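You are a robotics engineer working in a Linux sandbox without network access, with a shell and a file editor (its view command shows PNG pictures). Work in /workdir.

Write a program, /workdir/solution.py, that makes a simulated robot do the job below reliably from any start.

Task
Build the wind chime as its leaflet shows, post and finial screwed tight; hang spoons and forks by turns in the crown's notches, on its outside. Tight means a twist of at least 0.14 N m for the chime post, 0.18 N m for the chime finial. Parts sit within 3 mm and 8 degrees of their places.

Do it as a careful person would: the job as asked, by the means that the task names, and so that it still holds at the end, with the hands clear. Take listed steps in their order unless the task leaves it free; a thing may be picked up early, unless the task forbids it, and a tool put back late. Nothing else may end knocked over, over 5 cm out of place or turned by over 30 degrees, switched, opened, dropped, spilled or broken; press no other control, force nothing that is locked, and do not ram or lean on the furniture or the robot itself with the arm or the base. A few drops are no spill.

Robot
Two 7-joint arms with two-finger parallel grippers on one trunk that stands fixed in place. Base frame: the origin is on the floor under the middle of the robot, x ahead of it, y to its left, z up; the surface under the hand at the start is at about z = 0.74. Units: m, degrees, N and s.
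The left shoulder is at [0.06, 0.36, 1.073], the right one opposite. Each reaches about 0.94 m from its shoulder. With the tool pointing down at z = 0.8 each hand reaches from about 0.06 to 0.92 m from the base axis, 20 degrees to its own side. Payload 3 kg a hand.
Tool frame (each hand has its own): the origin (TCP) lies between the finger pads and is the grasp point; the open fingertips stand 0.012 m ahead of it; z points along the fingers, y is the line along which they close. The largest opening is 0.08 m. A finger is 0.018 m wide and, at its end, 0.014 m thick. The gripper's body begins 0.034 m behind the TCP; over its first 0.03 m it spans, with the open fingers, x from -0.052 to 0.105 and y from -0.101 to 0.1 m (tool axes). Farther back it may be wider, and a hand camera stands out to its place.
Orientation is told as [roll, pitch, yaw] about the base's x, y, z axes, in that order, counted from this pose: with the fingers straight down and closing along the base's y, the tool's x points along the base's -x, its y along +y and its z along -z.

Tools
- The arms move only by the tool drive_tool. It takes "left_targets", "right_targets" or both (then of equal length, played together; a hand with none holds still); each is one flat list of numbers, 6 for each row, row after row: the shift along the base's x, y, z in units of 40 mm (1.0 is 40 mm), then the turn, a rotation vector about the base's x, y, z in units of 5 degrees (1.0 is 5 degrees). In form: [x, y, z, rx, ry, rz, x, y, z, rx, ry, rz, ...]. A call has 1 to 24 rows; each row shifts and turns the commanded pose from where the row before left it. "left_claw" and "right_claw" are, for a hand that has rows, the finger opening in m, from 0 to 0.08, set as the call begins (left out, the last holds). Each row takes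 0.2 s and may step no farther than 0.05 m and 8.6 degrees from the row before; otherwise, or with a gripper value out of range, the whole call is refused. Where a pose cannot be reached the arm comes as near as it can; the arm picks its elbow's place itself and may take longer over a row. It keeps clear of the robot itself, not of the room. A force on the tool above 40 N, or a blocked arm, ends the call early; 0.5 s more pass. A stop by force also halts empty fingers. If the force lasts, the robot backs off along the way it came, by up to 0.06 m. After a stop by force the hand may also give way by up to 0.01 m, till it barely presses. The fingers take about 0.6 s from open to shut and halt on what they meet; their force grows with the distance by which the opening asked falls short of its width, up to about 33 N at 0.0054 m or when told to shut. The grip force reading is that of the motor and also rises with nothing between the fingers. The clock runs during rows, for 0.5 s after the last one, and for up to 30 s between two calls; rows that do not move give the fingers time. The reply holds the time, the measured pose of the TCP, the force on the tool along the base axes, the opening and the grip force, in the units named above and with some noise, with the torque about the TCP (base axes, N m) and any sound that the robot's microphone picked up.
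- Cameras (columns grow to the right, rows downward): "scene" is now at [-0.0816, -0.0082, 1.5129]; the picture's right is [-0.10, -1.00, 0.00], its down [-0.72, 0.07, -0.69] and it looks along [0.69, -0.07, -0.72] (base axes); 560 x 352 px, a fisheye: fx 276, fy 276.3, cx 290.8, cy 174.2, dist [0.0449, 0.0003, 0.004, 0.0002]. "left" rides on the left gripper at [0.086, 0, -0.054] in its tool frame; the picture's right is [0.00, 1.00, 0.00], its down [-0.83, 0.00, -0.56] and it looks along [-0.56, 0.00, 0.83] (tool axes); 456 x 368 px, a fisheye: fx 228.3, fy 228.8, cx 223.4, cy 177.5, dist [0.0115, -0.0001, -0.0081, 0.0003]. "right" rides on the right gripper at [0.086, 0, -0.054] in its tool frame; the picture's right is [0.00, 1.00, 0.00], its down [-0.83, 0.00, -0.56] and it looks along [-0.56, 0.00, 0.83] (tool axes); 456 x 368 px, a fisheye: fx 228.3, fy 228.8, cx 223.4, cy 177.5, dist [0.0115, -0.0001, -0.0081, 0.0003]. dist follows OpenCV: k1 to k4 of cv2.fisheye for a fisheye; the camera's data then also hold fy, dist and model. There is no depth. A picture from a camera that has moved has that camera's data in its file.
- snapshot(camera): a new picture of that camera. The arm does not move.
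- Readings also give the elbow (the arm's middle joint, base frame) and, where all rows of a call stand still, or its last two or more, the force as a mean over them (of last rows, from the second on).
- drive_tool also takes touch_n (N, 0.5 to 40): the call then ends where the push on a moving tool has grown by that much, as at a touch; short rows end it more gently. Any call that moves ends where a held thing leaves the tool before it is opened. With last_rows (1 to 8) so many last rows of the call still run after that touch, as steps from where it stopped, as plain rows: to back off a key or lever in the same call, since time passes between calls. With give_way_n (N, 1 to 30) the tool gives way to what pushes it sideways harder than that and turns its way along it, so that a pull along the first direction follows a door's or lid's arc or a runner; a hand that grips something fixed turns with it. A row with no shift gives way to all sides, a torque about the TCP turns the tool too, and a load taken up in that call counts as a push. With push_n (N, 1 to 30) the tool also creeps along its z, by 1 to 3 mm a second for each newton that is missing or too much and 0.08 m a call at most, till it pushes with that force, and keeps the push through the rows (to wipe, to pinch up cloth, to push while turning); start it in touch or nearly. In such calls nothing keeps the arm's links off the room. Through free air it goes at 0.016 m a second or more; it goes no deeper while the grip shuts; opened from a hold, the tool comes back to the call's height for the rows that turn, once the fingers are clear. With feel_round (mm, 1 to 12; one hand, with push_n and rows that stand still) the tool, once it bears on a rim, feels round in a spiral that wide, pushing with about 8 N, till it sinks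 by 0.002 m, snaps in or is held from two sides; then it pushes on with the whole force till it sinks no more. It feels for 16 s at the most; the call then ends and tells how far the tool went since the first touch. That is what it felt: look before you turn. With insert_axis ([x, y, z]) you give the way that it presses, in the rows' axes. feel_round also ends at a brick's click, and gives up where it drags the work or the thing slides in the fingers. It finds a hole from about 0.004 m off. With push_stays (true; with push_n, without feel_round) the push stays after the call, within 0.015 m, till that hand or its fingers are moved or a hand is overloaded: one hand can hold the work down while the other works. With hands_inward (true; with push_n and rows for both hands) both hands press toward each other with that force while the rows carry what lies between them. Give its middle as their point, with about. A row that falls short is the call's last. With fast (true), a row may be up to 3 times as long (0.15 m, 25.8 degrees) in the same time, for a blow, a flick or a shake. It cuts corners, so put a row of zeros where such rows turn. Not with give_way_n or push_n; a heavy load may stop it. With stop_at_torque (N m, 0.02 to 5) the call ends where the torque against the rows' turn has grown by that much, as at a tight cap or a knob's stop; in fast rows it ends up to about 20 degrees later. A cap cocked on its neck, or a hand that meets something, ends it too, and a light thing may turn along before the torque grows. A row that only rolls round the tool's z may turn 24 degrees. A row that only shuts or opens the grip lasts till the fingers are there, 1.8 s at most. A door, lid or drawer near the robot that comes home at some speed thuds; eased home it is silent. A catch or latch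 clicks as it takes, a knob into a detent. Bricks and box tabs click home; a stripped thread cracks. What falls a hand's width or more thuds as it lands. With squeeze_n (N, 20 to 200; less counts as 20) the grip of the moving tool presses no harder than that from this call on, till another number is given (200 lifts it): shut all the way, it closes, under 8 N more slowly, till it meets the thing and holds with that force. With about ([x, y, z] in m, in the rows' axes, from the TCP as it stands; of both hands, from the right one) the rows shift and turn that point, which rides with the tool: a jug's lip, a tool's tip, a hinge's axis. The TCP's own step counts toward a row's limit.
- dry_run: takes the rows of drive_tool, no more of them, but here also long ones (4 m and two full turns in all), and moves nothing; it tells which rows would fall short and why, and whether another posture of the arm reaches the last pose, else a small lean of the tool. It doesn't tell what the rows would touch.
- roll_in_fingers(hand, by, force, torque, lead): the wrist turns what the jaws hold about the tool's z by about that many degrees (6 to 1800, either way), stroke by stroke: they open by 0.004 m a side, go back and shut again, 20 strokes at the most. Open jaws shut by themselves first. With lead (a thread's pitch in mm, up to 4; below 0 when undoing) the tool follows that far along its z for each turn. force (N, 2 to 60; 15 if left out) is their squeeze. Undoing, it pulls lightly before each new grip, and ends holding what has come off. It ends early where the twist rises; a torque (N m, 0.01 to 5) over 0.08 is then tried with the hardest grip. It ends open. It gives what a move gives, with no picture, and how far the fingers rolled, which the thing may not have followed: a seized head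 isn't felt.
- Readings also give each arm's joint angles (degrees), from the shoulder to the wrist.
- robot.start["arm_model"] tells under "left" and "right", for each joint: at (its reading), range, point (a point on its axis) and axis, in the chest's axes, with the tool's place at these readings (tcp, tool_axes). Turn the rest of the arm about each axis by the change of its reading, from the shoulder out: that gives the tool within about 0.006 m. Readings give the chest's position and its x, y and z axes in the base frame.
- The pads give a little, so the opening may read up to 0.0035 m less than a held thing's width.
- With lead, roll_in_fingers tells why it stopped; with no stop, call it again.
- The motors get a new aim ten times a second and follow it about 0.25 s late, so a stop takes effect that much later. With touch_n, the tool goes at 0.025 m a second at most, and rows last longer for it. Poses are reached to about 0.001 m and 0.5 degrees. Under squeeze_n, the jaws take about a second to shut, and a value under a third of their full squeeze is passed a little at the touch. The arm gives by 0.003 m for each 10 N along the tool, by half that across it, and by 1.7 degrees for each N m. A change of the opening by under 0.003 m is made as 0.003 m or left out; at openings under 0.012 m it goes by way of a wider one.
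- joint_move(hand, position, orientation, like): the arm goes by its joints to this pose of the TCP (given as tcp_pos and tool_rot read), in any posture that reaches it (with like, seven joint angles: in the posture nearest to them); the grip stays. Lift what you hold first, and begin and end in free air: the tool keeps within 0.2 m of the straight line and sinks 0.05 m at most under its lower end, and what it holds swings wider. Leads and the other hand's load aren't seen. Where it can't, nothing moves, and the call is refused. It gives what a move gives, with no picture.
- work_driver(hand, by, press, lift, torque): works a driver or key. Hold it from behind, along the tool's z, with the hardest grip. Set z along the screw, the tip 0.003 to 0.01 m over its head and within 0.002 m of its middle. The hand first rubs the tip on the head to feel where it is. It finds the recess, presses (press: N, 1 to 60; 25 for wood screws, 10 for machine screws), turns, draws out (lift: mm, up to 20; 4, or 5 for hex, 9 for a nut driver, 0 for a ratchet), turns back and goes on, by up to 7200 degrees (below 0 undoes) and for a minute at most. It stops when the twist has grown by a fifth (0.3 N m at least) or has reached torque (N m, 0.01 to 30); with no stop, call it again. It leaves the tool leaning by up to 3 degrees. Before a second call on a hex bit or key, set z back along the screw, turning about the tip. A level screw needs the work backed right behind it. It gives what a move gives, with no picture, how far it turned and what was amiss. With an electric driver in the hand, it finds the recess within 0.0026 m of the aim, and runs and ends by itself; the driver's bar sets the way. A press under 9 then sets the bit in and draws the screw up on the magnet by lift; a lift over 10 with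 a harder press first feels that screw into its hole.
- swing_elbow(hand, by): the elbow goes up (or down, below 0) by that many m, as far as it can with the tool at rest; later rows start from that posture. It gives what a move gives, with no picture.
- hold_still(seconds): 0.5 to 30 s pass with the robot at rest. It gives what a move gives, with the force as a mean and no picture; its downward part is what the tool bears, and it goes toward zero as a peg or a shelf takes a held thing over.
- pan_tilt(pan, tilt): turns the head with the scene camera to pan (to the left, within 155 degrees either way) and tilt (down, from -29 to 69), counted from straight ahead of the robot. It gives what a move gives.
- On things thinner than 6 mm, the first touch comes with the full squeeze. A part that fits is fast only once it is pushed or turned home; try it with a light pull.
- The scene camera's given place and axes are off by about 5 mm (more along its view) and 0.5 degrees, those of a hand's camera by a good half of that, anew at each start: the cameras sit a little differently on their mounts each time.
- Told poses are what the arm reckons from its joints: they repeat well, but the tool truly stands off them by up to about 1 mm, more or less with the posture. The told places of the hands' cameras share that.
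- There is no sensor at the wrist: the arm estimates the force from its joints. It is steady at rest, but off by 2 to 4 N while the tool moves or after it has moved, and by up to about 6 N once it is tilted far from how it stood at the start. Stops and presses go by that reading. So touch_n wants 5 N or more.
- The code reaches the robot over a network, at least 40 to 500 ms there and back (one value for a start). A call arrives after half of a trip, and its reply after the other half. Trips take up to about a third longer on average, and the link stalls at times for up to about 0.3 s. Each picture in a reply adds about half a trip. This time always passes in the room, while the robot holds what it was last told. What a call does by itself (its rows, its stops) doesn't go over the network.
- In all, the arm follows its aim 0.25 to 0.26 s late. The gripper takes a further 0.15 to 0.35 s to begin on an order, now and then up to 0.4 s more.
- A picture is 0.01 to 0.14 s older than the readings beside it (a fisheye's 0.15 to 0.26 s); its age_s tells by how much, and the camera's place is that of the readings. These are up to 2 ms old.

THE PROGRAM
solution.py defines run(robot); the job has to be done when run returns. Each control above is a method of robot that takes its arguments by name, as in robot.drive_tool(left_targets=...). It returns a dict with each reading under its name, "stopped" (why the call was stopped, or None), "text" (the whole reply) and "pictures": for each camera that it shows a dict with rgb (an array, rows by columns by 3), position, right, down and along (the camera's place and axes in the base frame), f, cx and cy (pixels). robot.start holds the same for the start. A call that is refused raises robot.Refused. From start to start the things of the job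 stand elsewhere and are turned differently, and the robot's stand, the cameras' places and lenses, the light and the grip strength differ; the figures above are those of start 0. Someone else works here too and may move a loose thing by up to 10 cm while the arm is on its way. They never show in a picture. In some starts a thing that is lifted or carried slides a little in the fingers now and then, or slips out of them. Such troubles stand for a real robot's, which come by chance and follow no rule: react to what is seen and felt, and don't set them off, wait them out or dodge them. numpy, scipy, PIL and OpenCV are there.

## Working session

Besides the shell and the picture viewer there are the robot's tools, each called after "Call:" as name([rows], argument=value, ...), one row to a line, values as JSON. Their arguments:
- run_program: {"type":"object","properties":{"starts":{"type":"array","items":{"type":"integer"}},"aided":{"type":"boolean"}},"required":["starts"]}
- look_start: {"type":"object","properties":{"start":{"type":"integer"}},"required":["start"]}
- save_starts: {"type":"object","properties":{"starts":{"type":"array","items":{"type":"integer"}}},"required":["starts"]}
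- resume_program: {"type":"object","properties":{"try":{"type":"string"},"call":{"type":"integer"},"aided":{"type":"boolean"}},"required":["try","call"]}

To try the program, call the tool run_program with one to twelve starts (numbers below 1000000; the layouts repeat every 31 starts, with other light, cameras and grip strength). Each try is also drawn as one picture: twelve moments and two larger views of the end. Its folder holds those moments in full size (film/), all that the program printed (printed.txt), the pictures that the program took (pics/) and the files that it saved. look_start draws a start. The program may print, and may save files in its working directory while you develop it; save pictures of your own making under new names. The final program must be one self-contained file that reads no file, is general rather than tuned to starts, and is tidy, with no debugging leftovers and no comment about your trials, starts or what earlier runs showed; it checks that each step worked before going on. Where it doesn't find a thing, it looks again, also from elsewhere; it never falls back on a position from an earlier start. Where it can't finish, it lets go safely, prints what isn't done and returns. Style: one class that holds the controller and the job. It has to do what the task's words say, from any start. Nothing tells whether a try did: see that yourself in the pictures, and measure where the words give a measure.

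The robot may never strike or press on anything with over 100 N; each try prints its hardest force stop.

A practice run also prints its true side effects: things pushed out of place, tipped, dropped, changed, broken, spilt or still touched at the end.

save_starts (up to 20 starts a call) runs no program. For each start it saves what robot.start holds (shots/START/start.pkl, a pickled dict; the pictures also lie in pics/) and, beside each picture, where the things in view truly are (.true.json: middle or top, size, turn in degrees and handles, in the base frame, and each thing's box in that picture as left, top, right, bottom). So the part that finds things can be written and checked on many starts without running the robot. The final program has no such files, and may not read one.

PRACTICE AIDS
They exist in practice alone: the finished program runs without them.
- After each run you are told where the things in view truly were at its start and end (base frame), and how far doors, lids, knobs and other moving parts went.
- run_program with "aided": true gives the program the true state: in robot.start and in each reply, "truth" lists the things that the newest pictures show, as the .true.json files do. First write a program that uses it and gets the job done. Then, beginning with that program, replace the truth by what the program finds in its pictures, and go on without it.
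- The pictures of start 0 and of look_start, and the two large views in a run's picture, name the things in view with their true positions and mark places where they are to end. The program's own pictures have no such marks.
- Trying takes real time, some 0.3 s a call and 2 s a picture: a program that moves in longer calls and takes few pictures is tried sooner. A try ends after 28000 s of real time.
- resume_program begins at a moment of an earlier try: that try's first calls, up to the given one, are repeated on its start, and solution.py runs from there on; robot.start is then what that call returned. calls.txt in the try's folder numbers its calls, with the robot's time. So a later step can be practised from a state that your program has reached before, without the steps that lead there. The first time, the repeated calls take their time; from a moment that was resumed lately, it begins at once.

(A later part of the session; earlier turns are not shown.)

```bash
cd /workdir && cat src/e_robot.py
```

```text
# ---------------------------------------------------------------- the controller

SIDE = {"left": 1, "right": -1}
SURVEY = {"left": [(0.50, 0.33, 1.02, 0, 0), (0.50, 0.10, 1.0, 0, 0), (0.62, 0.2, 1.04, 0, -25)],
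          "right": [(0.48, -0.4, 1.0, 0, 0), (0.64, -0.36, 1.04, 0, -25), (0.48, -0.2, 1.0, 0, 0)]}
# Where the hands pass a spoon or fork to each other, and the heading from the right hand to the left.
MEETING, ACROSS = np.array([0.55, -0.08, 1.1]), 100
WORK_AREA = (0.48, -0.6), (0.97, 0.55)
HOMES = {"board": ((0.55, -0.1), (0.95, 0.5)), "rack": ((0.55, -0.6), (0.95, -0.1))}
# What each hand has to find, what it first takes its bearings from, and its turned views as (yaw, y).
LOOKOUT = {"left": (["board", "crown", "foot", "tube", "disc", "bead 1", "bead 2", "post", "dome", "finial"],
                    ["board", "crown", "foot", "tube"], [(-60, 0.34), (60, 0.05)]),
           "right": (["rack"], ["foot", "rack"], [(60, -0.37), (-60, -0.12)])}


class WindChime:
    def __init__(self, robot):
        self.robot = robot
        self.reading = robot.start
        self.shoulder, self.mount, self.cloth, self.views = {}, {}, {}, {}
        for hand in SIDE:
            picture, (tcp, tool) = robot.start["pictures"][hand], self.pose(hand)
            axes = np.array([picture[key] for key in ("right", "down", "along")]) @ tool
            self.mount[hand] = [(picture["position"] - tcp) @ tool, Rotation.from_matrix(axes).as_matrix()]
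            self.shoulder[hand] = np.add(robot.start["chest position"], robot.start["arm_model"][hand]["point"][1])
        self.things = {}  # by name, in the base frame
        self.held = {}  # by hand, in the tool frame
        self.built = []  # the names of what sits on the foot
        self.racked = set(SLOTS)  # the names of what hangs in the rack
        self.lost = []  # the hands and names of what has slipped and is yet to be found
        self.vacated = []  # places and radii where the first pictures show things that may be moved
        self.notches = {}  # for each spoon and fork, the yaw at which the right hand hooks it on
        self.doubtful = {"finial"}  # the names of parts that may rest in any way
        self.studied = []  # the hands whose cameras are closely calibrated
        self.wall = min(self.pose("right")[0][1] - 0.11, -0.53)  # how far to the right the room is known to be free

    # ------------------------------------------------------------ moving

    def pose(self, hand):
        tool = Rotation.from_euler("xyz", self.reading[hand + "_tool_rot"], degrees=True).as_matrix()
        return np.array(self.reading[hand + "_tcp_pos"]), tool @ FINGERS_DOWN

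    def outward(self, hand, place):
        return bearing(place - self.shoulder[hand])

    def attitude(self, hand):
        """The hand's yaw, counted on as far as its wrist is wound, and its lean."""
        tcp, tool = self.pose(hand)
        forearm, bend, wrist = self.reading[hand + "_joint angles"][4:]
        wound = self.outward(hand, tcp) + SIDE[hand] * (wrist + forearm * np.cos(np.radians(bend)))
        yaw = wound + wrap(bearing(tool[:, 1]) - 90 - wound)
        return np.array([yaw, np.degrees(np.arctan2(tool[:, 2] @ heading(yaw), -tool[2, 2]))])

    def width(self, hand):
        return self.reading[hand + "_width"]

    def drive(self, hand, rows, width=None, **options):
        """Plays rows of shifts (m) and turns (degrees); tells whether they ran to their end without a touch."""
        goal = self.pose(hand)[0] + np.sum(rows, axis=0)[:3]
        rows = np.array(rows) / [0.04, 0.04, 0.04, 5, 5, 5]
        if width is not None and hand not in self.held:
            options[hand + "_claw"] = width
        for first in range(0, len(rows), 24):
            options[hand + "_targets"] = rows[first:first + 24].ravel().tolist()
            self.reading = self.robot.drive_tool(**options)
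            if hand in self.held and not self.holds(hand, self.held[hand]["kind"]):
                self.lost.append((hand, self.let_go(hand)))
                raise RuntimeError(f"the {self.lost[-1][1]} slipped out of the fingers")
            if "asked" in (self.reading["stopped"] or ""):
                return False
            if self.reading["stopped"]:
                raise RuntimeError(f"the {hand} hand met something")
        if np.linalg.norm(self.pose(hand)[0] - goal) > 0.012:
            raise RuntimeError(f"the {hand} arm fell short")
        return True

    def shift(self, hand, by, pace=0.01, **options):
        count = int(np.linalg.norm(by) / pace) + 1
        return self.drive(hand, [[*np.divide(by, count), 0, 0, 0]] * count + [[0] * 6], **options)

    def move(self, hand, place, attitude=None, point=np.zeros(3), pace=0.04, spin=7.0, **options):
        """Takes a point of the tool straight to a place while the hand turns to a yaw and lean."""
        (tcp, tool), first = self.pose(hand), self.attitude(hand)
        last = first if attitude is None else np.array(attitude, float)
        slant, start = rotation_vector(tool @ stance(*first).T), tcp + tool @ point
        degrees = np.linalg.norm(last - first) + np.linalg.norm(slant)
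        if hand in self.held:
            pace, spin = min(pace, 0.012), min(spin, 4)
        count = int(max(np.linalg.norm(place - start) / pace, degrees / spin)) + 1
        rows = []
        for share in np.linspace(0, 1, count + 1)[1:]:
            next_tool = turn(slant, 1 - share) @ stance(*(first + share * (last - first)))
            next_tcp = start + share * (place - start) - next_tool @ point
            rows.append([*(next_tcp - tcp), *rotation_vector(next_tool @ tool.T)])
            tcp, tool = next_tcp, next_tool
        return self.drive(hand, rows + [[0] * 6], **options)

    def settle(self, hand, place, attitude=None, point=np.zeros(3), **options):
        """Like move, and then takes out what the arm fell short."""
        if not self.move(hand, place, attitude, point, **options):
            return False
        for _ in range(3):
            tcp, tool = self.pose(hand)
            miss = place - tcp - tool @ point
            if np.hypot(np.linalg.norm(miss[:2]), miss[2] / 2) < 0.4 * MM:
                break
            self.shift(hand, 0.7 * miss)
        return np.linalg.norm(miss) < 3 * MM

    def fingers(self, hand, width):
        self.drive(hand, [[0] * 6] * 5, width)

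    def twist(self, hand):
        """Waits a moment; gives the torque on the tool about the vertical."""
        self.reading = self.robot.hold_still(seconds=1.0)
        return self.reading[hand + "_ft_torque"][2]

    # ------------------------------------------------------------ keeping clear

    def reaches(self, hand, place, tool, stretch=0.0):
        return np.linalg.norm(forearm(self.shoulder[hand], place, tool)[0] - self.shoulder[hand]) < 0.703 + stretch

    def bends_back(self, hand, place, tool):
        """Tells whether the wrist is straight or bent back; turning there would wind the forearm to its stop."""
        along = forearm(self.shoulder[hand], place, tool)[1]
        side = heading(self.outward(hand, place) + 90)
        return abs(tool[:, 2] @ side) < 0.26 and np.cross(along, tool[:, 2]) @ side < 0.2

    def floor(self, points, margin=0.001):
        """The height of the table, the board or the rack's base under points."""
        return TABLE + sum(height * (inside(self.things[name], points) > -margin)
                           for name, height in (("board", 0.008), ("rack", 0.01)) if name in self.things)

    def obstacles(self, ignore=()):
        clouds = [surface(thing) - 0.003 * UP * (name == "board")
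                  for name, thing in self.things.items() if name not in ignore]
        return np.vstack(clouds + [np.zeros((1, 3))])

    def boxes(self, hand, width):
        boxes = hand_boxes(width)
        if hand in self.held:
            points = surface(self.held[hand])
            slices = [points[points[:, 0] // 0.025 == k] for k in np.unique(points[:, 0] // 0.025)]
            boxes = np.vstack([boxes, [np.stack([part.min(0), part.max(0)], 1) for part in slices]])
        return boxes

    def off_wall(self, hand, boxes, tcp, tool):
        balls = forearm_balls(self.shoulder[hand], tcp, tool)
        return min(corners(boxes, tcp, tool)[:, 1].min(), balls[:, 1].min() - 0.05) - self.wall

    def room(self, hand, boxes, tcp, tool, points):
        """How far the hand and the forearm stay from the wall and the points."""
        ends, balls = corners(boxes, tcp, tool), forearm_balls(self.shoulder[hand], tcp, tool)
        if (ends[:, 2] < self.floor(ends, 0.004) + 0.0005).any():
            return 0.0
        return min(gap(boxes, tcp, tool, points), self.off_wall(hand, boxes, tcp, tool) + 0.011,
                   spatial.distance.cdist(balls, points[points[:, 2] > 0.8]).min(initial=1) - 0.062)

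    def best_grip(self, hand, places, boxes, options, ignore=()):
        """Of the (yaw, lean) options, the one with most room at the places and above them.

        Gives it with a small shift of the grasp point that keeps the fingers off the floor and off edges.
        """
        points, best = self.obstacles(ignore), (-1, None)
        for (yaw, lean), back in itertools.product(options, (0, 0.003, -0.003)):
            tool, wound = stance(yaw, lean), yaw - self.outward(hand, places[0])
            ends = corners(boxes, places[0] - back * heading(yaw), tool)
            rise = max((self.floor(ends, 0.004) + 0.0015 - ends[:, 2]).max(), 0)
            offset = rise * UP - back * heading(yaw)
            cost = 1e-5 * abs(wound) + 1e-4 * abs(lean) + abs(back) + rise
            if rise > places[0][2] - ends[::len(boxes), 2].min() - 0.0025 or not -115 < -SIDE[hand] * wound < 205 or 0.014 - cost < best[0]:
                continue
            if all(self.reaches(hand, place + h * UP, tool) for place in places for h in (0, 0.08)):
                room = min(self.room(hand, boxes, place + offset + h * UP, tool, points)
                           for place in places for h in (0, 0.02, 0.05, 0.09, 0.14))
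                if room > 0.003 and min(room, 0.014) - cost > best[0]:
                    best = min(room, 0.014) - cost, ((yaw, lean), offset)
        return best[1]

    def all_round(self, hand, place, leans):
        return [(self.outward(hand, place) + SIDE[hand] * a, lean) for a in range(-190, 101, 10) for lean in leans]

    def ceiling(self, hand, way):
        """How high the hand gets over a waypoint (place and attitude); 0 if it is out of reach."""
        return next((z for z in np.arange(1.35, 0.75, -0.01)
                     if self.reaches(hand, at_height(way, z), stance(*way[3:]))), 0)

    def route(self, hand, place, attitude, width):
        """Waypoints that lead from above the hand to above a pose, over or round all things."""
        tcp = self.pose(hand)[0]
        first, last = np.r_[tcp, self.attitude(hand)], np.r_[place, attitude]
        boxes, points = self.boxes(hand, max(self.width(hand), width or 0)), self.obstacles()
        detours = [[first + share * (last - first) + np.r_[far * heading(bearing(place - tcp) + aside), 0, 0]]
                   for far in (0.08, 0.18) for aside in range(0, 360, 45) for share in (0.5, 0.9, 0.1)]
        detours.sort(key=lambda via: apart(via[0], first) + apart(via[0], last))
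        for margin, via in itertools.product((0.015, 0.004), [[]] + detours):
            ways = np.array([first, *via, last])
            lowest, highest = ways[:, 2].copy(), np.array([self.ceiling(hand, way) for way in ways])
            if not highest[1:-1].all():
                continue
            for level in np.arange(lowest.max(), max(highest.max(), lowest.max()) + 0.01, 0.015):
                ways[:, 2] = np.maximum(np.minimum(level, highest), lowest)
                path = ((way[:3], stance(*way[3:])) for a, b in zip(ways, ways[1:])
                        for way in np.linspace(a, b, int(np.abs((b - a) / (0.02, 0.02, 0.02, 8, 8)).max()) + 2))
                if all(self.reaches(hand, *pose, 0.012) and not self.bends_back(hand, *pose)
                       and self.room(hand, boxes, *pose, points) > margin for pose in path):
                    return list(ways)
        raise RuntimeError(f"the {hand} hand finds no free way")

    def travel(self, hand, place, attitude, width=None):
        """Goes to a pose over and round all things."""
        for way in self.route(hand, place, attitude, width) + [np.r_[place, attitude]]:
            if np.any(np.abs(way - np.r_[self.pose(hand)[0], self.attitude(hand)]) > [0.002, 0.002, 0.002, 1, 1]):
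                self.move(hand, way[:3], way[3:], width=width)

    def hover(self, hand, place, attitude, width=None):
        """Goes as near to a pose as it is free and within reach."""
        boxes, points, tool = self.boxes(hand, width or self.width(hand)), self.obstacles(), stance(*attitude)
        place = np.array(place, float)
        for _ in range(100):
            if self.off_wall(hand, boxes, place, tool) < 0.005:
                place[1] += 0.005
            elif not self.reaches(hand, place, tool):
                place -= 0.01 * heading(self.outward(hand, place))
            elif self.room(hand, boxes, place, tool, points) < 0.015:
                place += 0.01 * UP
            else:
                break
        self.travel(hand, place, attitude, width)

    def askew(self, hand):
        """How far the upper arm or the forearm is twisted; that grows as the hand goes round."""
        angles = np.abs(self.reading[hand + "_joint angles"])
        return max(angles[2], angles[4] - 30)

    def park(self, hand):
        """Takes an empty hand out of the way; it goes the last bit by its joints, to get the elbow over the arm."""
        side = SIDE[hand]
        places = [[0.42, max(0.45 * side, self.wall + 0.13), 1.05]]
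        if hand in self.held or np.linalg.norm(self.pose(hand)[0] - places[0]) < 0.02:
            return
        try:
            self.travel(hand, np.array([0.5, 0.34 * side, 1.07]), (0, 0))
        except RuntimeError:
            if self.pose(hand)[0][2] < 1.06:
                raise
        if self.askew(hand) > 50:
            places.insert(0, [0.5, 0.3 * side, 1.15])
            self.move(hand, np.array(places[0]))
        for place in places:
            wound = -side * self.outward(hand, place)
            self.reading = self.robot.joint_move(hand=hand, position=place, orientation=[0, 0, 0],
                                                 like=[wound, -30, 0, 150, 0, 60, wound])

    # ------------------------------------------------------------ seeing

    def look(self, hand):
        picture = self.robot.snapshot(camera=hand)["pictures"][hand]
        return make_view(picture, *self.pose(hand), self.width(hand), self.mount[hand], self.cloth.get(hand))

    def overview(self, hand):
        self.park(hand)
        views = []
        for x, y, z, yaw, lean in SURVEY[hand]:
            self.hover(hand, (x, y, z), (yaw, lean))
            views.append(self.look(hand))
        self.cloth.setdefault(hand, np.median([view["cloth"] for view in views], axis=0))
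        return views

    def look_round(self, hand, place):
        """Three views of what lies under a place, from round about it."""
        views = []
        for wound in (-130, -40, 50):
            yaw = self.outward(hand, place) + SIDE[hand] * wound
            self.hover(hand, place + 0.02 * heading(yaw), (yaw, 0), 0.08)
            views.append(self.look(hand))
        return views

    def note(self, name, thing):
        """Keeps a thing's place, and with it that of whatever stands on it."""
        if name == "foot":
            for other in self.built:
                self.things[other]["place"] = self.things[other]["place"] + thing["place"] - self.things[name]["place"]
        if name == "rack":
            for other in self.racked:
                self.things[other] = in_rack(thing, other)
        self.things[name] = thing

    def guesses(self, views, kind, low, high, fallen):
        """How and where between two corners a thing may rest, and how well the colours speak for that."""
        shape = SHAPES[kind]
        if shape["colour"] == "wood":
            for place, yaw, score in oblong_candidates(views, shape, low, high, 5):
                yield new_thing(kind, place, yaw), score
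            return
        for place, score in round_candidates(views, shape, low, high, 5):
            for guess in upright_guesses(kind, at_height(place, self.floor(place))):
                yield guess, score
        if fallen and "half" in shape:
            for place, yaw, score in oblong_candidates(views, shape, np.maximum(low, (0, -0.3)), high, 3):
                for toward in (yaw, yaw + 180):
                    yield tipped(new_thing(kind, place), toward, 92 if kind == "post" else 90, self.floor(place)), score

    def identify(self, views, name, low, high, fallen=False, least=0.55):
        """Looks for a thing between two corners, where no other is known; tells whether it is there."""
        kind, best = name.split()[0], (least, None)
        others = [thing for other, thing in self.things.items()
                  if other != name and "rings" in thing["shape"] and "rings" in SHAPES[kind]
                  and (not fallen or other == "foot" or thing["shape"]["colour"] == SHAPES[kind]["colour"])]
        for guess, score in self.guesses(views, kind, low, high, fallen):
            if any(apart(surface(guess).mean(0), thing["place"]) < radius_of(thing) + 0.008 for thing in others):
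                continue
            if kind == "finial":
                thing = finial_pose(views, guess, guess["place"][2], True)
            else:
                thing = relocate(views, guess, 5, 1.5, *looseness(guess), count=7 if "wires" in guess["shape"] else 19)
            if kind in ("post", "tube"):
                axis = np.linspace(point_of(thing, 0.01), point_of(thing, 2 * thing["shape"]["half"][0] - 0.01), 20)
                total, seen = colour_plan(views, thing["shape"]["colour"], axis[None])
                score = total.sum() / (seen.sum() + 5) - 0.3 * (not stands(thing))
            merit = thing["support"] + 0.5 * score
            print("   cand", name, guess["place"].round(3), round(float(score), 2), round(thing["support"], 2), thing["axes"][:, 2].round(2))  # DEV
            if merit > best[0]:
                best = merit, thing
        if best[1]:
            self.note(name, best[1])
        return best[1] is not None

    def search(self, hand, name):
        """Finds a thing anew: first round where it was, then all over the table."""
        if name in self.racked:
            name = "rack"
        if name in SLOTS:
            return self.find_fallen(name)
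        if name.split()[0] in TILTS:
            self.doubtful.add(name)
        if name in self.things:
            middle, views = self.things[name]["place"], []
            yaw = self.outward(hand, middle)
            for aside in (-0.06, 0.06):
                self.hover(hand, at_height(middle, 1.0) - 0.06 * heading(yaw) + aside * heading(yaw + 90), (yaw, 0))
                views.append(self.look(hand))
            least = {"finial": 0.4, "post": 0.6, "rack": 0.6, "board": 0.6}.get(name, 0.8)
            if self.identify(views, name, middle[:2] - 0.14, middle[:2] + 0.14, True, least):
                return
        for eye in sorted(SIDE, key=lambda other: other != hand):
            if eye != hand:
                self.park(hand)
            found = self.identify(self.overview(eye), name, *WORK_AREA, True)
            if eye != hand:
                self.park(eye)
            if found:
                return
        raise RuntimeError(f"the {name} is not to be found")

    def fallen_pieces(self, views, name, middle, reach):
        """How a spoon or fork may have come to rest within some reach of a place, the likeliest first."""
        kind = name.split()[0]
        guesses = list(leaning_guesses(kind, self.things["rack"]))
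        for place, yaw, _ in oblong_candidates(views, SHAPES[kind], middle[:2] - reach, middle[:2] + reach, 4):
            guesses += lying_guesses(kind, at_height(place, self.floor(place)), yaw)
        guesses = [guess for guess in guesses
                   if apart(middle_of(guess), middle) < 1.5 * reach and apart(middle_of(guess), self.shoulder["right"]) < 0.83]
        return [piece for piece in fallen_poses(views, guesses)
                if all(np.linalg.norm(middle_of(piece) - middle_of(self.things[other])) > 0.02 for other in self.racked)]

    def find_fallen(self, name):
        """Finds a spoon or fork that hangs nowhere: first round where it was, then all over the table."""
        middle = at_height(middle_of(self.things[name]), TABLE)
        self.things[name] = toppled(name.split()[0], middle, 0, 90, 0)
        for reach in (0.2, 0.5):
            views = self.look_round("right", at_height(middle, 0.97)) if reach < 0.5 else self.overview("right")
            for guess in self.fallen_pieces(views, name, middle, reach)[:3]:
                print("  guess", middle_of(guess), round(guess["merit"], 2), attitude_along(guess))  # DEV
                self.things[name] = guess
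                close = self.look_round("right", middle_of(guess) + 0.09 * UP)
                for piece in self.fallen_pieces(close, name, middle_of(guess), 0.04)[:1]:
                    print("  fallen", middle_of(piece), round(piece["merit"], 2), attitude_along(piece))  # DEV
                    self.things[name] = piece
                    if piece["merit"] > 0.5:
                        return
        self.things[name] = toppled(name.split()[0], middle, 0, 90, 0)
        raise RuntimeError(f"the {name} is not to be found")

    def study(self, name):
        """Sees from three sides, close by, how a part rests, if that is in doubt."""
        for _ in range(3):
            if name not in self.doubtful:
                return
            thing = self.things[name]
            middle = point_of(thing, KNURL) if name == "finial" else middle_of(thing)
            views = self.look_round("left", middle + (0.045 if thing["kind"] in ("finial", "bead") else 0.07) * UP)
            floors = np.unique(self.floor(middle + np.array([0.006 * heading(a) for a in range(0, 360, 45)])))
            thing = max((resting_pose(views, thing, floor) for floor in floors), key=lambda other: other["support"])
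            print("  study", name, thing["place"], round(bearing(thing["axes"][:, 2])), round(np.degrees(np.arccos(thing["axes"][2, 2]))), round(thing["support"], 2))  # DEV
            if thing["support"] > (0.5 if name == "finial" else 0.4):
                self.things[name] = thing
                self.doubtful.remove(name)
            else:
                self.search("left", name)

    def follow(self, views, thing):
        """Fits a loose thing anew as the hand comes nearer; its support tells whether it is still there."""
        if "views" in thing:
            there = overlap([colour_window(views[-1], "brass", point_of(thing, KNURL))], thing) ** 2
            return dict(finial_pose(thing["views"] + views, thing, thing["floor"], False), support=there)
        if len(views) == 1:
            return relocate(views, thing, 3, 0.7, *looseness(thing))
        return relocate(views, thing, 2, 0.7, *looseness(thing), count=7, lifts=(0, -2.5, 2.5))

    def grounded(self, thing):
        """A thing as it was seen, but no lower than the table or the board lets it be."""
        points = surface(thing)
        return dict(thing, place=thing["place"] + max(np.min(self.floor(points)) - points[:, 2].min(), 0) * UP)

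    def calibrate(self, hand, views, names):
        """Finds how the hand's camera truly sits, from things seen with the hand turned variously."""
        names, mount = [name for name in names if name in self.things], list(self.mount[hand])
        things = [dict(self.things[name]) for name in names]
        for name, thing in zip(names, things):
            thing["place"] = at_height(thing["place"], TABLE if name == "rack" else self.floor(thing["place"]))
            thing["slack"] = slack_of(6, 0.3, 0, looseness(thing)[1])
        fit(views, things, (6, 5, 4, 3, 3, 2, 2, 1.5), mount)
        print("mount", hand, (mount[0] * 1000).round(2), [round(t["support"], 2) for t in things], things[0]["place"])  # DEV
        if max((thing["support"] for thing in things), default=0) < 0.5:
            return False
        self.mount[hand] = mount
        for name, thing in zip(names, things):
            self.note(name, thing)
        return True

    def find_wall(self, views):
        """Takes the wall to stand where the cloth ends on the right."""
        grid = ground_grid((0.58, -0.9), (0.95, -0.3), 0.005) + TABLE * UP
        cloth, seen = colour_plan(views, "cloth", grid)
        self.wall = min(grid[0, np.cumsum(0.5 - cloth.sum(0) / (seen.sum(0) + 1)).argmax() + 1, 1], -0.53)
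        print("wall", self.wall)  # DEV

    def survey(self):
        """Finds all things of the job."""
        for hand in SIDE:
            self.move(hand, at_height(self.pose(hand)[0], 1.08), width=0.08)
        self.park("right")
        for hand, (names, marks, extra) in LOOKOUT.items():
            views = self.views[hand] = self.overview(hand)
            for name in marks:
                if name not in self.things:
                    self.identify(views, name, *HOMES.get(name, WORK_AREA))
            for yaw, y in extra:
                self.hover(hand, (0.66, y, 1.04), (yaw, 0))
                views.append(self.look(hand))
            self.calibrate(hand, views, marks[hand == "left":])
            for name in names:
                if name not in self.things or name == "board":
                    if not self.identify(views, name, *HOMES.get(name, WORK_AREA)):
                        self.search(hand, name)
            if hand == "right":
                self.find_wall(views)
            self.park(hand)
        self.vacated = [(self.things["foot"]["place"], 0.078), (self.things["finial"]["place"], 0.04)]
```

```bash
cd /workdir && head -c 29000 src/f_job.py
```

```text
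    # ------------------------------------------------------------ taking hold and letting go

    def in_hand(self, hand):
        return carried(self.held[hand], *self.pose(hand))

    def note_held(self, hand, thing):
        """Keeps how a thing lies in the hand; the fingers have centred it."""
        tcp, tool = self.pose(hand)
        held = dict(thing, place=(thing["place"] - tcp) @ tool, axes=tool.T @ thing["axes"])
        held["axes"] = turn(np.cross(held["axes"][:, 2], (0, 1, 0)), -np.degrees(held["axes"][1, 2])) @ held["axes"]
        held["place"] = (grasp_point(thing) - tcp) @ tool * (1, 0, 1) - grasp_point(held) + held["place"]
        self.held[hand] = held

    def holds(self, hand, kind):
        return abs(self.width(hand) + 0.001 - GRIPS[kind][1] * MM) < 0.0035

    def let_go(self, hand):
        """Counts the held thing among the others again; gives its name."""
        thing = self.in_hand(hand)
        if thing.pop("views", None):
            self.doubtful.add("finial")
        del self.held[hand]
        self.things[thing["name"]] = dict(thing, kind=thing["name"].split()[0])
        return thing["name"]

    def release(self, hand):
        name = self.let_go(hand)
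        self.fingers(hand, self.width(hand) + 0.014)
        return name

    def close_in(self, hand, name, plan):
        """Brings the open fingers round a thing, watching it; tells whether they got there."""
        self.study(name)
        if self.askew(hand) > 35:
            self.park(hand)
        thing, views = self.things[name], []
        grip = plan(thing)
        if grip is None:
            return False
        self.hover(hand, grasp_point(thing) + 0.075 * UP, grip[0], 0.08)
        for rise in (0.03, 0, None):
            views.append(self.look(hand))
            thing = self.follow(views, thing)
            print("  close", name, thing["place"].round(4), thing["axes"][:, 2].round(3), round(thing["support"], 2))  # DEV
            if thing["support"] < 0.35:
                break
            self.note(name, self.grounded(thing))
            place = grasp_point(self.things[name]) + grip[1]
            if rise is None:
                return self.settle(hand, place, pace=0.002)
            options = dict(pace=0.005, touch_n=7) if rise == 0 else {}
            if not self.move(hand, place + rise * UP, grip[0], width=opening_for(thing), **options):
                break
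        self.shift(hand, 0.04 * UP)
        return False

    def grasp(self, hand, name, plan):
        """Shuts the fingers on a thing; `plan` gives the grip for the thing as it was last seen."""
        for _ in range(3):
            if self.close_in(hand, name, plan):
                if name in SLOTS and self.pose(hand)[0][2] < TABLE + 0.03:
                    self.shift(hand, -0.006 * UP, pace=0.0006, touch_n=5)
                self.fingers(hand, 0)
                if self.holds(hand, self.things[name]["kind"]):
                    self.note_held(hand, dict(self.things.pop(name), name=name))
                    return
                self.fingers(hand, opening_for(self.things[name]))
                self.shift(hand, 0.04 * UP)
            self.search(hand, name)
        raise RuntimeError(f"the {name} could not be grasped")

    def check_held(self, hand, least=0.0):
        """Sees how the held thing has slid or pivoted in the fingers; a change under `least` does not count."""
        before, (tcp, tool) = self.in_hand(hand), self.pose(hand)
        thing = held_pose(self.look(hand), before)
        print("  held", ((thing["place"] - before["place"]) * 1000).round(1), rotation_vector(thing["axes"] @ before["axes"].T).round(1), round(thing["support"], 2))  # DEV
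        if thing["support"] > 0.35 and np.linalg.norm(thing["place"] - before["place"]) >= least:
            self.held[hand] = dict(thing, place=(thing["place"] - tcp) @ tool, axes=tool.T @ thing["axes"])

    def free_ground(self):
        """A grid on the table, and how far from each place the bare cloth reaches."""
        grid = ground_grid((0.42, -0.4), (0.96, 0.6), GRID) + TABLE * UP
        cloth, seen = colour_plan(self.views["left"] + self.views["right"], "cloth", grid)
        free = ndimage.binary_fill_holes(ndimage.median_filter(cloth > 0.3 * seen, 3))
        for place, radius in self.vacated:
            free |= np.linalg.norm(grid - place, axis=-1) < radius
        free &= (inside(self.things["board"], grid) < 0) & (inside(self.things["rack"], grid) < 0)
        return grid, ndimage.distance_transform_edt(np.pad(free, 1))[1:-1, 1:-1] * GRID

    def put_down(self, hand, chime):
        """Sets what a hand holds on a free patch away from the chime, fit to be taken up again."""
        held = self.held[hand]
        name, lean = held["name"], righting_lean(held)
        if abs(lean) > 30:
            lean = max(lean - np.sign(lean) * (94 if name == "finial" else 90), -46)
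        (grid, cloth), others = self.free_ground(), spatial.cKDTree(self.obstacles(["board"])[:, :2])
        ground = np.maximum(cloth, inside(self.things["board"], grid))
        spots = grid[::3, ::3].reshape(-1, 3)
        free = np.min([ground[::3, ::3].ravel(), others.query(spots[:, :2])[0], np.linalg.norm(spots - chime, axis=1) / 2 - 0.06,
                       0.8 - np.linalg.norm((spots - self.shoulder[hand])[:, :2], axis=1)], axis=0)
        lowest = (surface(held) @ stance(0, lean).T)[:, 2].min()
        loose = [other for other in ("post", *STACK) if other not in self.built]

        def lies_well(laid):
            points = surface(laid)[:, :2]
            if others.query(points)[0].min() < 0.005:
                return False
            if name in SLOTS:
                on_ground = ndimage.map_coordinates(ground, (points - grid[0, 0, :2]).T / GRID, order=1).min() > 0.005
                return on_ground and self.piece_grip(name, dict(laid, kind=name.split()[0]))
            return stands(laid) or self.part_grip(laid, loose)

        for spot in spots[np.argsort(-free)[:120:3]]:
            place = at_height(spot, self.floor(spot) - lowest + 0.002)
            options = [way for way in self.all_round(hand, place, [lean])[::2] if lies_well(carried(held, place, stance(*way)))]
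            grip = self.best_grip(hand, [place], hand_boxes(opening_for(held)), options)
            if grip:
                self.hover(hand, place + 0.03 * UP, grip[0])
                self.move(hand, place + 0.004 * UP, grip[0], pace=0.004, touch_n=8)
                self.shift(hand, -0.008 * UP, pace=0.001, touch_n=5)
                self.release(hand)
                self.shift(hand, 0.04 * UP)
                return
        raise RuntimeError(f"there is no room to set down the {name}")

    def part_grip(self, thing, ignore, leans=(0,)):
        """A grip of the left hand in which a standing, tipped or lying part can be held upright."""
        options = self.all_round("left", thing["place"], leans)
        if thing["kind"] == "crown":
            options = [(yaw + wrap(bearing(thing["axes"][:, 0]) + 22.5 - yaw, 45), lean) for yaw, lean in options]
        if not stands(thing):
            toward, tilt = bearing(thing["axes"][:, 2]), np.degrees(np.arccos(thing["axes"][2, 2]))
            options = [(toward + 180 * k, max(lean - tilt * (-1) ** k, -46))
                       for k in range(-2, 3) for lean in (leans if tilt < 45 else [44]) if -56 < lean - tilt * (-1) ** k < 40]
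        return self.best_grip("left", [grasp_point(thing)], hand_boxes(opening_for(thing)), options, ignore)

    def aside_grip(self, thing, ignore):
        """A grip of the left hand in which a part can be set down again, standing or lying level."""
        options = self.all_round("left", thing["place"], (0, 10, 20))
        if not stands(thing):
            droop = -np.degrees(np.arcsin(thing["axes"][2, 2]))
            options = [(bearing(thing["axes"][:, 2]) + 180 * k, lean) for k in range(-2, 3)
                       for lean in range(-36, 25, 6) if -40 < lean + droop * (-1) ** k < 18]
        return self.best_grip("left", [grasp_point(thing)], hand_boxes(opening_for(thing)), options, ignore)

    def make_room(self, name, plan, chime):
        """Lays aside another part if that is in the way of a grip; tells whether the grip can be had."""
        self.study(name)
        thing = self.things[name]
        if plan(thing, [name]):
            return True
        for other in reversed(STACK):
            if other not in self.built and plan(thing, [name, other]):
                self.lay_aside(other, chime)
                return True
        return False

    def lay_aside(self, name, chime):
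        self.grasp("left", name, lambda thing: self.aside_grip(thing, [name]))
        self.shift("left", 0.03 * UP)
        self.put_down("left", chime)

    # ------------------------------------------------------------ the foot

    def spot_margins(self):
        """Places on the table, and by what margin the foot could be pulled to each and built on there."""
        (grid, free), rack = self.free_ground(), self.things["rack"]
        free = free - 0.07
        way = np.linspace(self.things["foot"]["place"], grid, 12)[2:]
        way = ndimage.map_coordinates(free, np.moveaxis((way - grid[0, 0])[..., :2] / GRID, -1, 0), order=1).min(0)
        left, right = (np.linalg.norm((grid - self.shoulder[hand])[..., :2], axis=-1) for hand in SIDE)
        beside_rack = np.linalg.norm(grid - rack["place"] - rack["axes"] @ (-0.04, 0.195, 0), axis=-1)
        margins = [2 * free, 6 * way, 0.775 - left, 0.69 - right, (beside_rack - 0.08) / 2, (-inside(rack, grid) - 0.09) / 2]
        return grid.reshape(-1, 3), np.min(margins, axis=0).ravel()

    def slide_foot(self, spot):
        """Pulls the foot by its stud toward a spot, if it can be with a finger behind the stud."""
        def plan(foot):
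            start = grasp_point(foot)
            way = (at_height(spot, start[2]) - start) * (1 if across else min(1, 0.05 / apart(spot, start)))
            options = self.all_round(hand, start, (0, 10, 20, 26))
            options = [o for o in options if not across or abs(wrap(o[0] - bearing(way) - 90, 180)) < 16]
            return self.best_grip(hand, np.linspace(start, start + way, 4), hand_boxes(opening_for(foot)), options, ["foot"])

        for across, hand in itertools.product((True, False), ("right", "left")):
            if plan(self.things["foot"]):
                if not self.study_foot(hand):
                    return
                self.grasp(hand, "foot", plan)
                way = at_height(spot - self.in_hand(hand)["place"], 0)
                self.shift(hand, 0.002 * UP)
                self.shift(hand, way * (1 if across else min(1, 0.05 / np.linalg.norm(way))), pace=0.008)
                self.release(hand)
                self.shift(hand, 0.07 * UP, pace=0.03)
                self.things["foot"] = new_thing("foot", at_height(self.things["foot"]["place"], TABLE))
                if not self.chime_in_place(self.look(hand)):
                    self.search(hand, "foot")
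                self.park(hand)
                return
        raise RuntimeError("the foot's stud is out of reach")

    def chime_in_place(self, view):
        """Tells whether the foot is within a centimetre of where it was, and follows it if it has shifted."""
        before = self.things["foot"]
        foot = dict(before, behind=[self.things[name] for name in self.built if name in STACK])
        foot = relocate([view], foot, 3, 0.1, count=37)
        print("  chime", ((foot["place"] - before["place"]) * 1000).round(1), round(foot["support"], 2))  # DEV
        if foot["support"] > 0.35 and apart(foot["place"], before["place"]) > 0.0025:
            self.note("foot", dict(before, place=at_height(foot["place"], before["place"][2])))
        return foot["support"] > 0.35

    def study_foot(self, hand):
        """Calibrates a hand's camera closely on the foot, unless that is done; looks for a foot that has gone."""
        if hand in self.studied:
            return True
        foot, views = self.things["foot"]["place"], []
        for wound, lean, back in ((-70, 0, 0), (0, 0, 0), (70, 0, 0), (0, 30, 0.05)):
            yaw = self.outward(hand, foot) + wound
            self.hover(hand, foot + 0.085 * UP - back * heading(yaw), (yaw, lean), 0.08)
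            views.append(self.look(hand))
        if self.calibrate(hand, views, ["foot"]):
            self.studied.append(hand)
        else:
            self.search(hand, "foot")
            self.park(hand)
        return hand in self.studied

    def clear_way(self, spot):
        """Lays aside what is in the foot's way to a spot, and the finial if it would lie under the chime."""
        way = np.linspace(self.things["foot"]["place"], spot, 12)[:, :2]
        for name in STACK:
            points = surface(self.things[name])[:, None, :2]
            crowded = name == "finial" and apart(self.things[name]["place"], spot) < 0.18
            if crowded or np.linalg.norm(points - way, axis=-1).min() < 0.074:
                if self.make_room(name, self.aside_grip, spot):
                    self.lay_aside(name, spot)
                self.park("left")

    def place_foot(self):
        """Brings the foot to where both hands can work all round it."""
        for _ in range(10):
            foot = self.things["foot"]["place"]
            spots, merit = self.spot_margins()
            spot = spots[merit.argmax()]
            print("spot", spot, merit.max().round(3), apart(spot, self.shoulder["right"]))  # DEV
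            if merit[np.linalg.norm(spots - foot, axis=1).argmin()] < min(merit.max() - 0.012, 0.01):
                self.clear_way(spot)
                self.slide_foot(spot)
                continue
            for hand in ("right", "left"):
                self.study_foot(hand)
                self.park(hand)
            if len(self.studied) == 2 and apart(foot, self.things["foot"]["place"]) < 0.01:
                return self.clear_way(self.things["foot"]["place"])
        raise RuntimeError("the foot does not stay where it can be built on")

    # ------------------------------------------------------------ threading

    def take_part(self, name, height):
        """Lifts a part with the left hand so that it can be held upright at a height over the foot."""
        foot = self.things["foot"]["place"]
        over = foot + (height + 0.025 + GRIPS[name.split()[0]][0] * MM) * UP
        yaw = self.outward("left", over)
        leans = [lean for lean in (0, 8, 16, 24, 28) if self.reaches("left", over, stance(yaw, lean))]

        def plan(thing, ignore=(name,)):
            return self.part_grip(thing, ignore, leans)

        if "left" not in self.held:
            for _ in range(3):
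                if self.make_room(name, plan, foot):
                    break
                self.make_room(name, self.aside_grip, foot)
                self.lay_aside(name, foot)
            self.grasp("left", name, plan)
            part, (tcp, tool) = self.in_hand("left"), self.pose("left")
            if name in ("post", "tube") and stands(part):
                self.things.setdefault("peg of the " + name, new_thing("peg", part["place"]))
            elif name == "post":
                heel = part["place"] - 0.012 * UP
                self.move("left", heel, self.upright(self.attitude("left")[0]), (heel - tcp) @ tool)
            self.shift("left", 0.03 * UP)
        yaw -= 45 * (self.upright(yaw)[1] > 35)
        self.carry_near("left", self.upright(yaw))
        self.check_held("left")
        return yaw

    def carry_near(self, hand, attitude):
        """Carries the held thing toward the chime as low as it can, so that it would not fall far."""
        tcp, foot = self.pose(hand)[0], self.things["foot"]["place"]
        self.hover(hand, tcp + max(apart(tcp, foot) - 0.19, 0) * heading(bearing(foot - tcp)), attitude)

    def upright(self, yaw):
        """The attitude at which the part in the left hand stands upright."""
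        return yaw, righting_lean(self.held["left"])

    def sight_tip(self, yaw, height, length):
        """Looks at the stud or the post's tip from two sides, past the next part in the hand."""
        attitude, held = self.upright(yaw), self.held["left"]
        tool = stance(*attitude)

        def hidden(tcp):
            shaft = np.linspace(point_of(foot, height), point_of(foot, height - length / 2), 8)
            return hidden_by(carried(held, tcp, tool), shaft, tcp + tool @ self.mount["left"][0]).sum()

        for _ in range(3):
            foot, views = self.things["foot"], []
            shape = dict(profile=lathe((3.7, (height - length) / MM), (3.7, height / MM))) if length else foot["shape"]
            for side in (1, -1):
                offsets = MM * np.multiply([(0, 55, 25), (-40, 55, 25), (30, 55, 25), (-20, 105, 0)], (1, side, 1))
                places = point_of(foot, height) - tool @ held["place"] + offsets @ turn(UP, yaw).T
                self.hover("left", min(places, key=hidden), attitude)
                views.append(dict(self.look("left"), behind=[self.in_hand("left")] * bool(length)))
            tip = refit(views, relocate(views, dict(foot, shape=shape), 2.5, 0.7, count=37), 1, 0.7, reaches=(1.5, 1.5))
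            print("  tip", tip["place"].round(4), round(tip["support"], 2))  # DEV
            if tip["support"] > 0.35:
                self.note("foot", dict(foot, place=at_height(tip["place"], foot["place"][2])))
                self.check_held("left", 0.0015)
                return point_of(self.things["foot"], height)
            self.search("left", "foot")
        raise RuntimeError("the chime is not to be seen")

    def peck(self, tip, attitude, level, offsets):
        """Lowers the held part's bore past an edge at a level under the tip, trying places round about."""
        base, axes = self.held["left"]["place"], turn(UP, attitude[0])
        for way in offsets:
            aim = tip + axes @ way + (0.0045 - level) * UP
            self.settle("left", aim, None if level or way.any() else attitude, base, pace=0.006)
            self.shift("left", -0.011 * UP, pace=0.001, touch_n=5)
            reached = self.in_hand("left")["place"]
            print("  peck", level, (way[:2] * 1000).round(1), ((reached - tip) @ axes * 1000).round(1), self.reading["left_wrist_force"], bool(self.reading["stopped"]))  # DEV
            if tip[2] - reached[2] > level + 0.0043:
                return at_height(reached, tip[2])
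            self.shift("left", (aim[2] - reached[2]) * UP)
        self.shift("left", 0.03 * UP)
        raise RuntimeError(f"the {self.held['left']['name']} does not go on")

    def thread(self, name, height, length):
        """Puts a part's bore over the stud or the post's tip; gives the tip and the hand's attitude."""
        yaw = self.take_part(name, height)
        tip = self.sight_tip(yaw, height, length)
        attitude = self.upright(yaw)
        self.move("left", tip + 0.02 * UP, attitude, self.held["left"]["place"])
        return self.peck(tip, attitude, 0, 0.0009 * np.array(LATTICE)), attitude

    def set_on_thread(self, name, height, length):
        """Stands the post or the finial on the first turn of its thread."""
        tip = self.thread(name, height, length)[0]
        self.shift("left", (tip[2] - 0.012 - self.in_hand("left")["place"][2]) * UP, pace=0.001, touch_n=5)
        print("  sunk", (tip - self.in_hand("left")["place"]) * 1000)  # DEV
        if tip[2] - self.in_hand("left")["place"][2] > 0.0108:
            self.shift("left", 0.03 * UP)
            raise RuntimeError(f"the {name} misses its thread")
        self.release("left")
        self.shift("left", -0.05 * self.pose("left")[1][:, 2])
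        self.build_in(name)

    def build_in(self, name):
        """Counts a part as sitting on its seat."""
        yaw = bearing(self.things[name]["axes"][:, 0])
        self.things[name] = new_thing(name.split()[0], point_of(self.things["foot"], SEATS[name] * MM), yaw)
        if name not in self.built:
            self.built.append(name)

    def find_on_post(self, hand, name):
        """Looks for a part at its seat and where it may catch above; tells whether it is on the chime."""
        foot, kind = self.things["foot"], name.split()[0]
        yaw = self.outward(hand, foot["place"])
        self.hover(hand, point_of(foot, POST_TOP + 0.03) - 0.05 * heading(yaw), (yaw, 0), 0.08)
        view = self.look(hand)
        if not self.chime_in_place(view):
            self.search(hand, "foot")
            raise RuntimeError("the chime has been moved")
        foot, seat = self.things["foot"], SEATS[name] * MM
        fits = [refit([view], guess, 1, 3, 0.5 * (kind == "post"), looseness(guess)[1], (5, 4, 3, 2, 2))
                for height in (seat, POST_TOP - LEDGE, POST_TOP)[:1 if kind == "post" else 3]
                for guess in upright_guesses(kind, point_of(foot, height))]
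        merits = [part["support"] + 0.5 * min(tint(view, part), 0.4) for part in fits]
        part, there = fits[np.argmax(merits)], max(merits) > 0.57
        print("  seat", name, ((part["place"] - point_of(foot, seat)) * 1000).round(1), round(part["support"], 2), np.round(merits, 2)[:6])  # DEV
        if name in self.built:
            self.built.remove(name)
        if there:
            self.things[name] = part
            if part["place"][2] < point_of(foot, seat + 0.012)[2]:
                self.build_in(name)
        return there

    def stack_part(self, name):
        """Slides a part down the post to its seat."""
        if name in self.built:
            return
        seat = STACK[name] * MM
        tip, attitude = self.thread(name, POST_TOP, min(POST_TOP - seat, 0.06))
        self.peck(tip, attitude, LEDGE, [0.0007 * way + 0.0004 * k * heading(30) for k in (0, 1, -1) for way in LATTICE[:19]])
        drop = self.in_hand("left")["place"][2] - (tip[2] - POST_TOP + seat) - 0.002
        way = min(drop, self.pose("left")[0][2] - tip[2] + 0.028)
        self.shift("left", -way * UP, pace=0.004, touch_n=10)
        if drop - way > 0.06:
            self.lower_aslant(name, seat + TABLE + 0.025, attitude[0] - 75)
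        else:
            self.lost.append(("left", self.release("left")))
            self.shift("left", (tip[2] + 0.03 - self.pose("left")[0][2]) * UP)
        self.find_lost()
        if name not in self.built:
            raise RuntimeError(f"the {name} is not on its seat")

    def lower_aslant(self, name, lowest, yaw):
        """Tips the hand aside of the post, round the part in its fingers, and takes that down."""
        hand, attitude = "left", (yaw, 58)
        part = self.in_hand(hand)
        tcp, tool = self.pose(hand)
        pivot = point_of(part, min(part["shape"]["profile"][:, 1].max() - 0.0025, (tcp - part["place"])[2]))
        self.lost.append((hand, self.let_go(hand)))
        self.move(hand, pivot, attitude, (pivot - tcp) @ tool, spin=3, squeeze_n=20)
        (tcp, tool), boxes = self.pose(hand), hand_boxes(0.04)
        points, way = self.obstacles(["post", name]), 0
        while way < part["place"][2] - lowest and self.room(hand, boxes, tcp - way * UP, tool, points) > 0.008:
            way += 0.005
        self.shift(hand, -way * UP, pace=0.005, touch_n=12)
        self.fingers(hand, 0.04)
        self.shift(hand, 0.03 * UP - 0.07 * heading(yaw), pace=0.02, squeeze_n=200)

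    # ------------------------------------------------------------ screwing

    def straddle(self, height):
        """Brings the open fingers down round what stands on the chime's axis at a height."""
        foot = self.things["foot"]
        attitude = self.outward("left", foot["place"]), 0
        if self.askew("left") > 35:
            self.park("left")
        self.travel("left", point_of(foot, height + 0.045), attitude, 0.045)
        if not self.settle("left", point_of(foot, height), attitude, pace=0.005, touch_n=7):
            raise RuntimeError("something is in the way over the chime")

    def roll(self, name, degrees, **options):
        """Screws down what is between the fingers; gives the reason if that stopped early."""
        self.reading = self.robot.roll_in_fingers(hand="left", by=degrees, force=15, lead=1.25, **options)
        if "nothing" in (self.reading["stopped"] or ""):
            self.lost.append(("left", name))
            raise RuntimeError(f"the {name} is not between the fingers")
        return self.reading["stopped"] or ""

    def fit_post(self):
        """Stands the post on the stud, screws it down by its shaft and tightens it."""
        if "post" not in self.built:
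            self.set_on_thread("post", STUD_TOP, 0)
        self.straddle(POST_TOP - 0.012)
        self.roll("post", 1150)
        self.shift("left", 0.05 * UP)
        self.tighten_post()

    def tighten_post(self):
        """Turns the post by its thick socket, from the side."""
        hand, lean, point = "left", -72, np.array([0, 0, 0.004])
        if self.askew(hand) > 35:
            self.park(hand)
        socket = point_of(self.things["foot"], 0.053)
        boxes, points = hand_boxes(0.04), self.obstacles(["foot", "post"])

        def room(first):
            return min(self.room(hand, boxes, socket + out * (heading(yaw) + 0.3 * UP), stance(yaw, lean), points)
                       for yaw in (first, first - 20, first - 40) for out in (0, 0.03, 0.07))

        first = max(self.outward(hand, socket) - np.arange(105, 170, 8), key=lambda yaw: min(room(yaw), 0.015))
        last = first - 40
        self.hover(hand, socket + 0.11 * heading(first) + 0.3 * UP, (first, 0), 0.04)
        self.move(hand, socket + 0.09 * heading(first) + 0.15 * UP, (first, lean))
        self.move(hand, socket + 0.06 * heading(first) + 0.02 * UP, (first, lean))
        if not self.chime_in_place(self.look(hand)):
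            self.lost.append((hand, "post"))
            raise RuntimeError("the chime is not where it was")
        twists = []
        while len(twists) < 2 or (len(twists) < 4 and max(twists) < 0.16):
            if not self.settle(hand, socket, (first, lean), point, pace=0.005, touch_n=9):
                raise RuntimeError("something is in the way of the post's socket")
            self.fingers(hand, 0)
            if abs(self.width(hand) - 0.0245) > 0.003:
                raise RuntimeError("the fingers miss the post's socket")
            self.move(hand, socket, (last, lean), point, spin=2)
            loaded = self.twist(hand)
            self.fingers(hand, 0.04)
            twists.append(loaded - self.twist(hand))
            print("twist", twists[-1])  # DEV
        self.move(hand, socket + 0.07 * heading(last) + 0.03 * UP, (last, lean))
        view = self.look(hand)
        self.move(hand, socket + 0.1 * heading(last) + 0.2 * UP, (last, lean))
        self.move(hand, socket + 0.11 * heading(first) + 0.3 * UP, (first, 0))
        if not self.chime_in_place(view):
            self.lost.append((hand, "post"))
            raise RuntimeError("the chime is not where it was")
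        if self.post_gap(view) > 0.0015:
            raise RuntimeError("the post does not go down its thread")

    def post_gap(self, view):
        """Sees how far the post stands above its seat."""
        seat = point_of(relocate([view], self.things["foot"], 2, 0.1), SEATS["post"] * MM)
        fits = [refit([view], new_thing("post", seat + gap * MM * UP), 0.7, 1, reaches=(2, 1.5, 1.5)) for gap in (0, 2, 4)]
        print("  post", [(round((t["place"][2] - seat[2]) * 1000, 1), round(t["support"], 2)) for t in fits])  # DEV
        return max(fits, key=lambda post: post["support"])["place"][2] - seat[2]

    def fit_finial(self):
        """Sets the finial on the post and screws it tight."""
        seat = SEATS["finial"] * MM
        if "finial" not in self.built:
            self.set_on_thread("finial", POST_TOP, 0.012)
        self.straddle(seat + 0.018)
        for _ in range(3):
            if self.roll("finial", 1080):
                break
        self.shift("left", 0.05 * UP)
        if self.finial_gap() > 0.0035:
            raise RuntimeError("the finial does not go down its thread")
        self.straddle(seat + 0.012)
        if not any("rose" in self.roll("finial", 180, torque=0.2) for _ in range(3)):
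            raise RuntimeError("the finial does not get tight")
        self.shift("left", 0.05 * UP)
        self.park("left")

    def finial_gap(self):
        """Sees how far the finial stands above its seat."""
        seat = point_of(self.things["foot"], STACK["finial"] * MM)
        window = colour_window(self.look("left"), "brass", seat + 0.016 * UP)
        fits = [(overlap([window], new_thing("finial", seat + gap * UP)), gap) for gap in np.arange(-3, 13) * MM]
        print("  gap", max(fits))  # DEV
        return max(fits)[1]

    # ------------------------------------------------------------ hanging the cutlery

    def count_notches(self):
        """Sees how the crown is turned, and gives t
```

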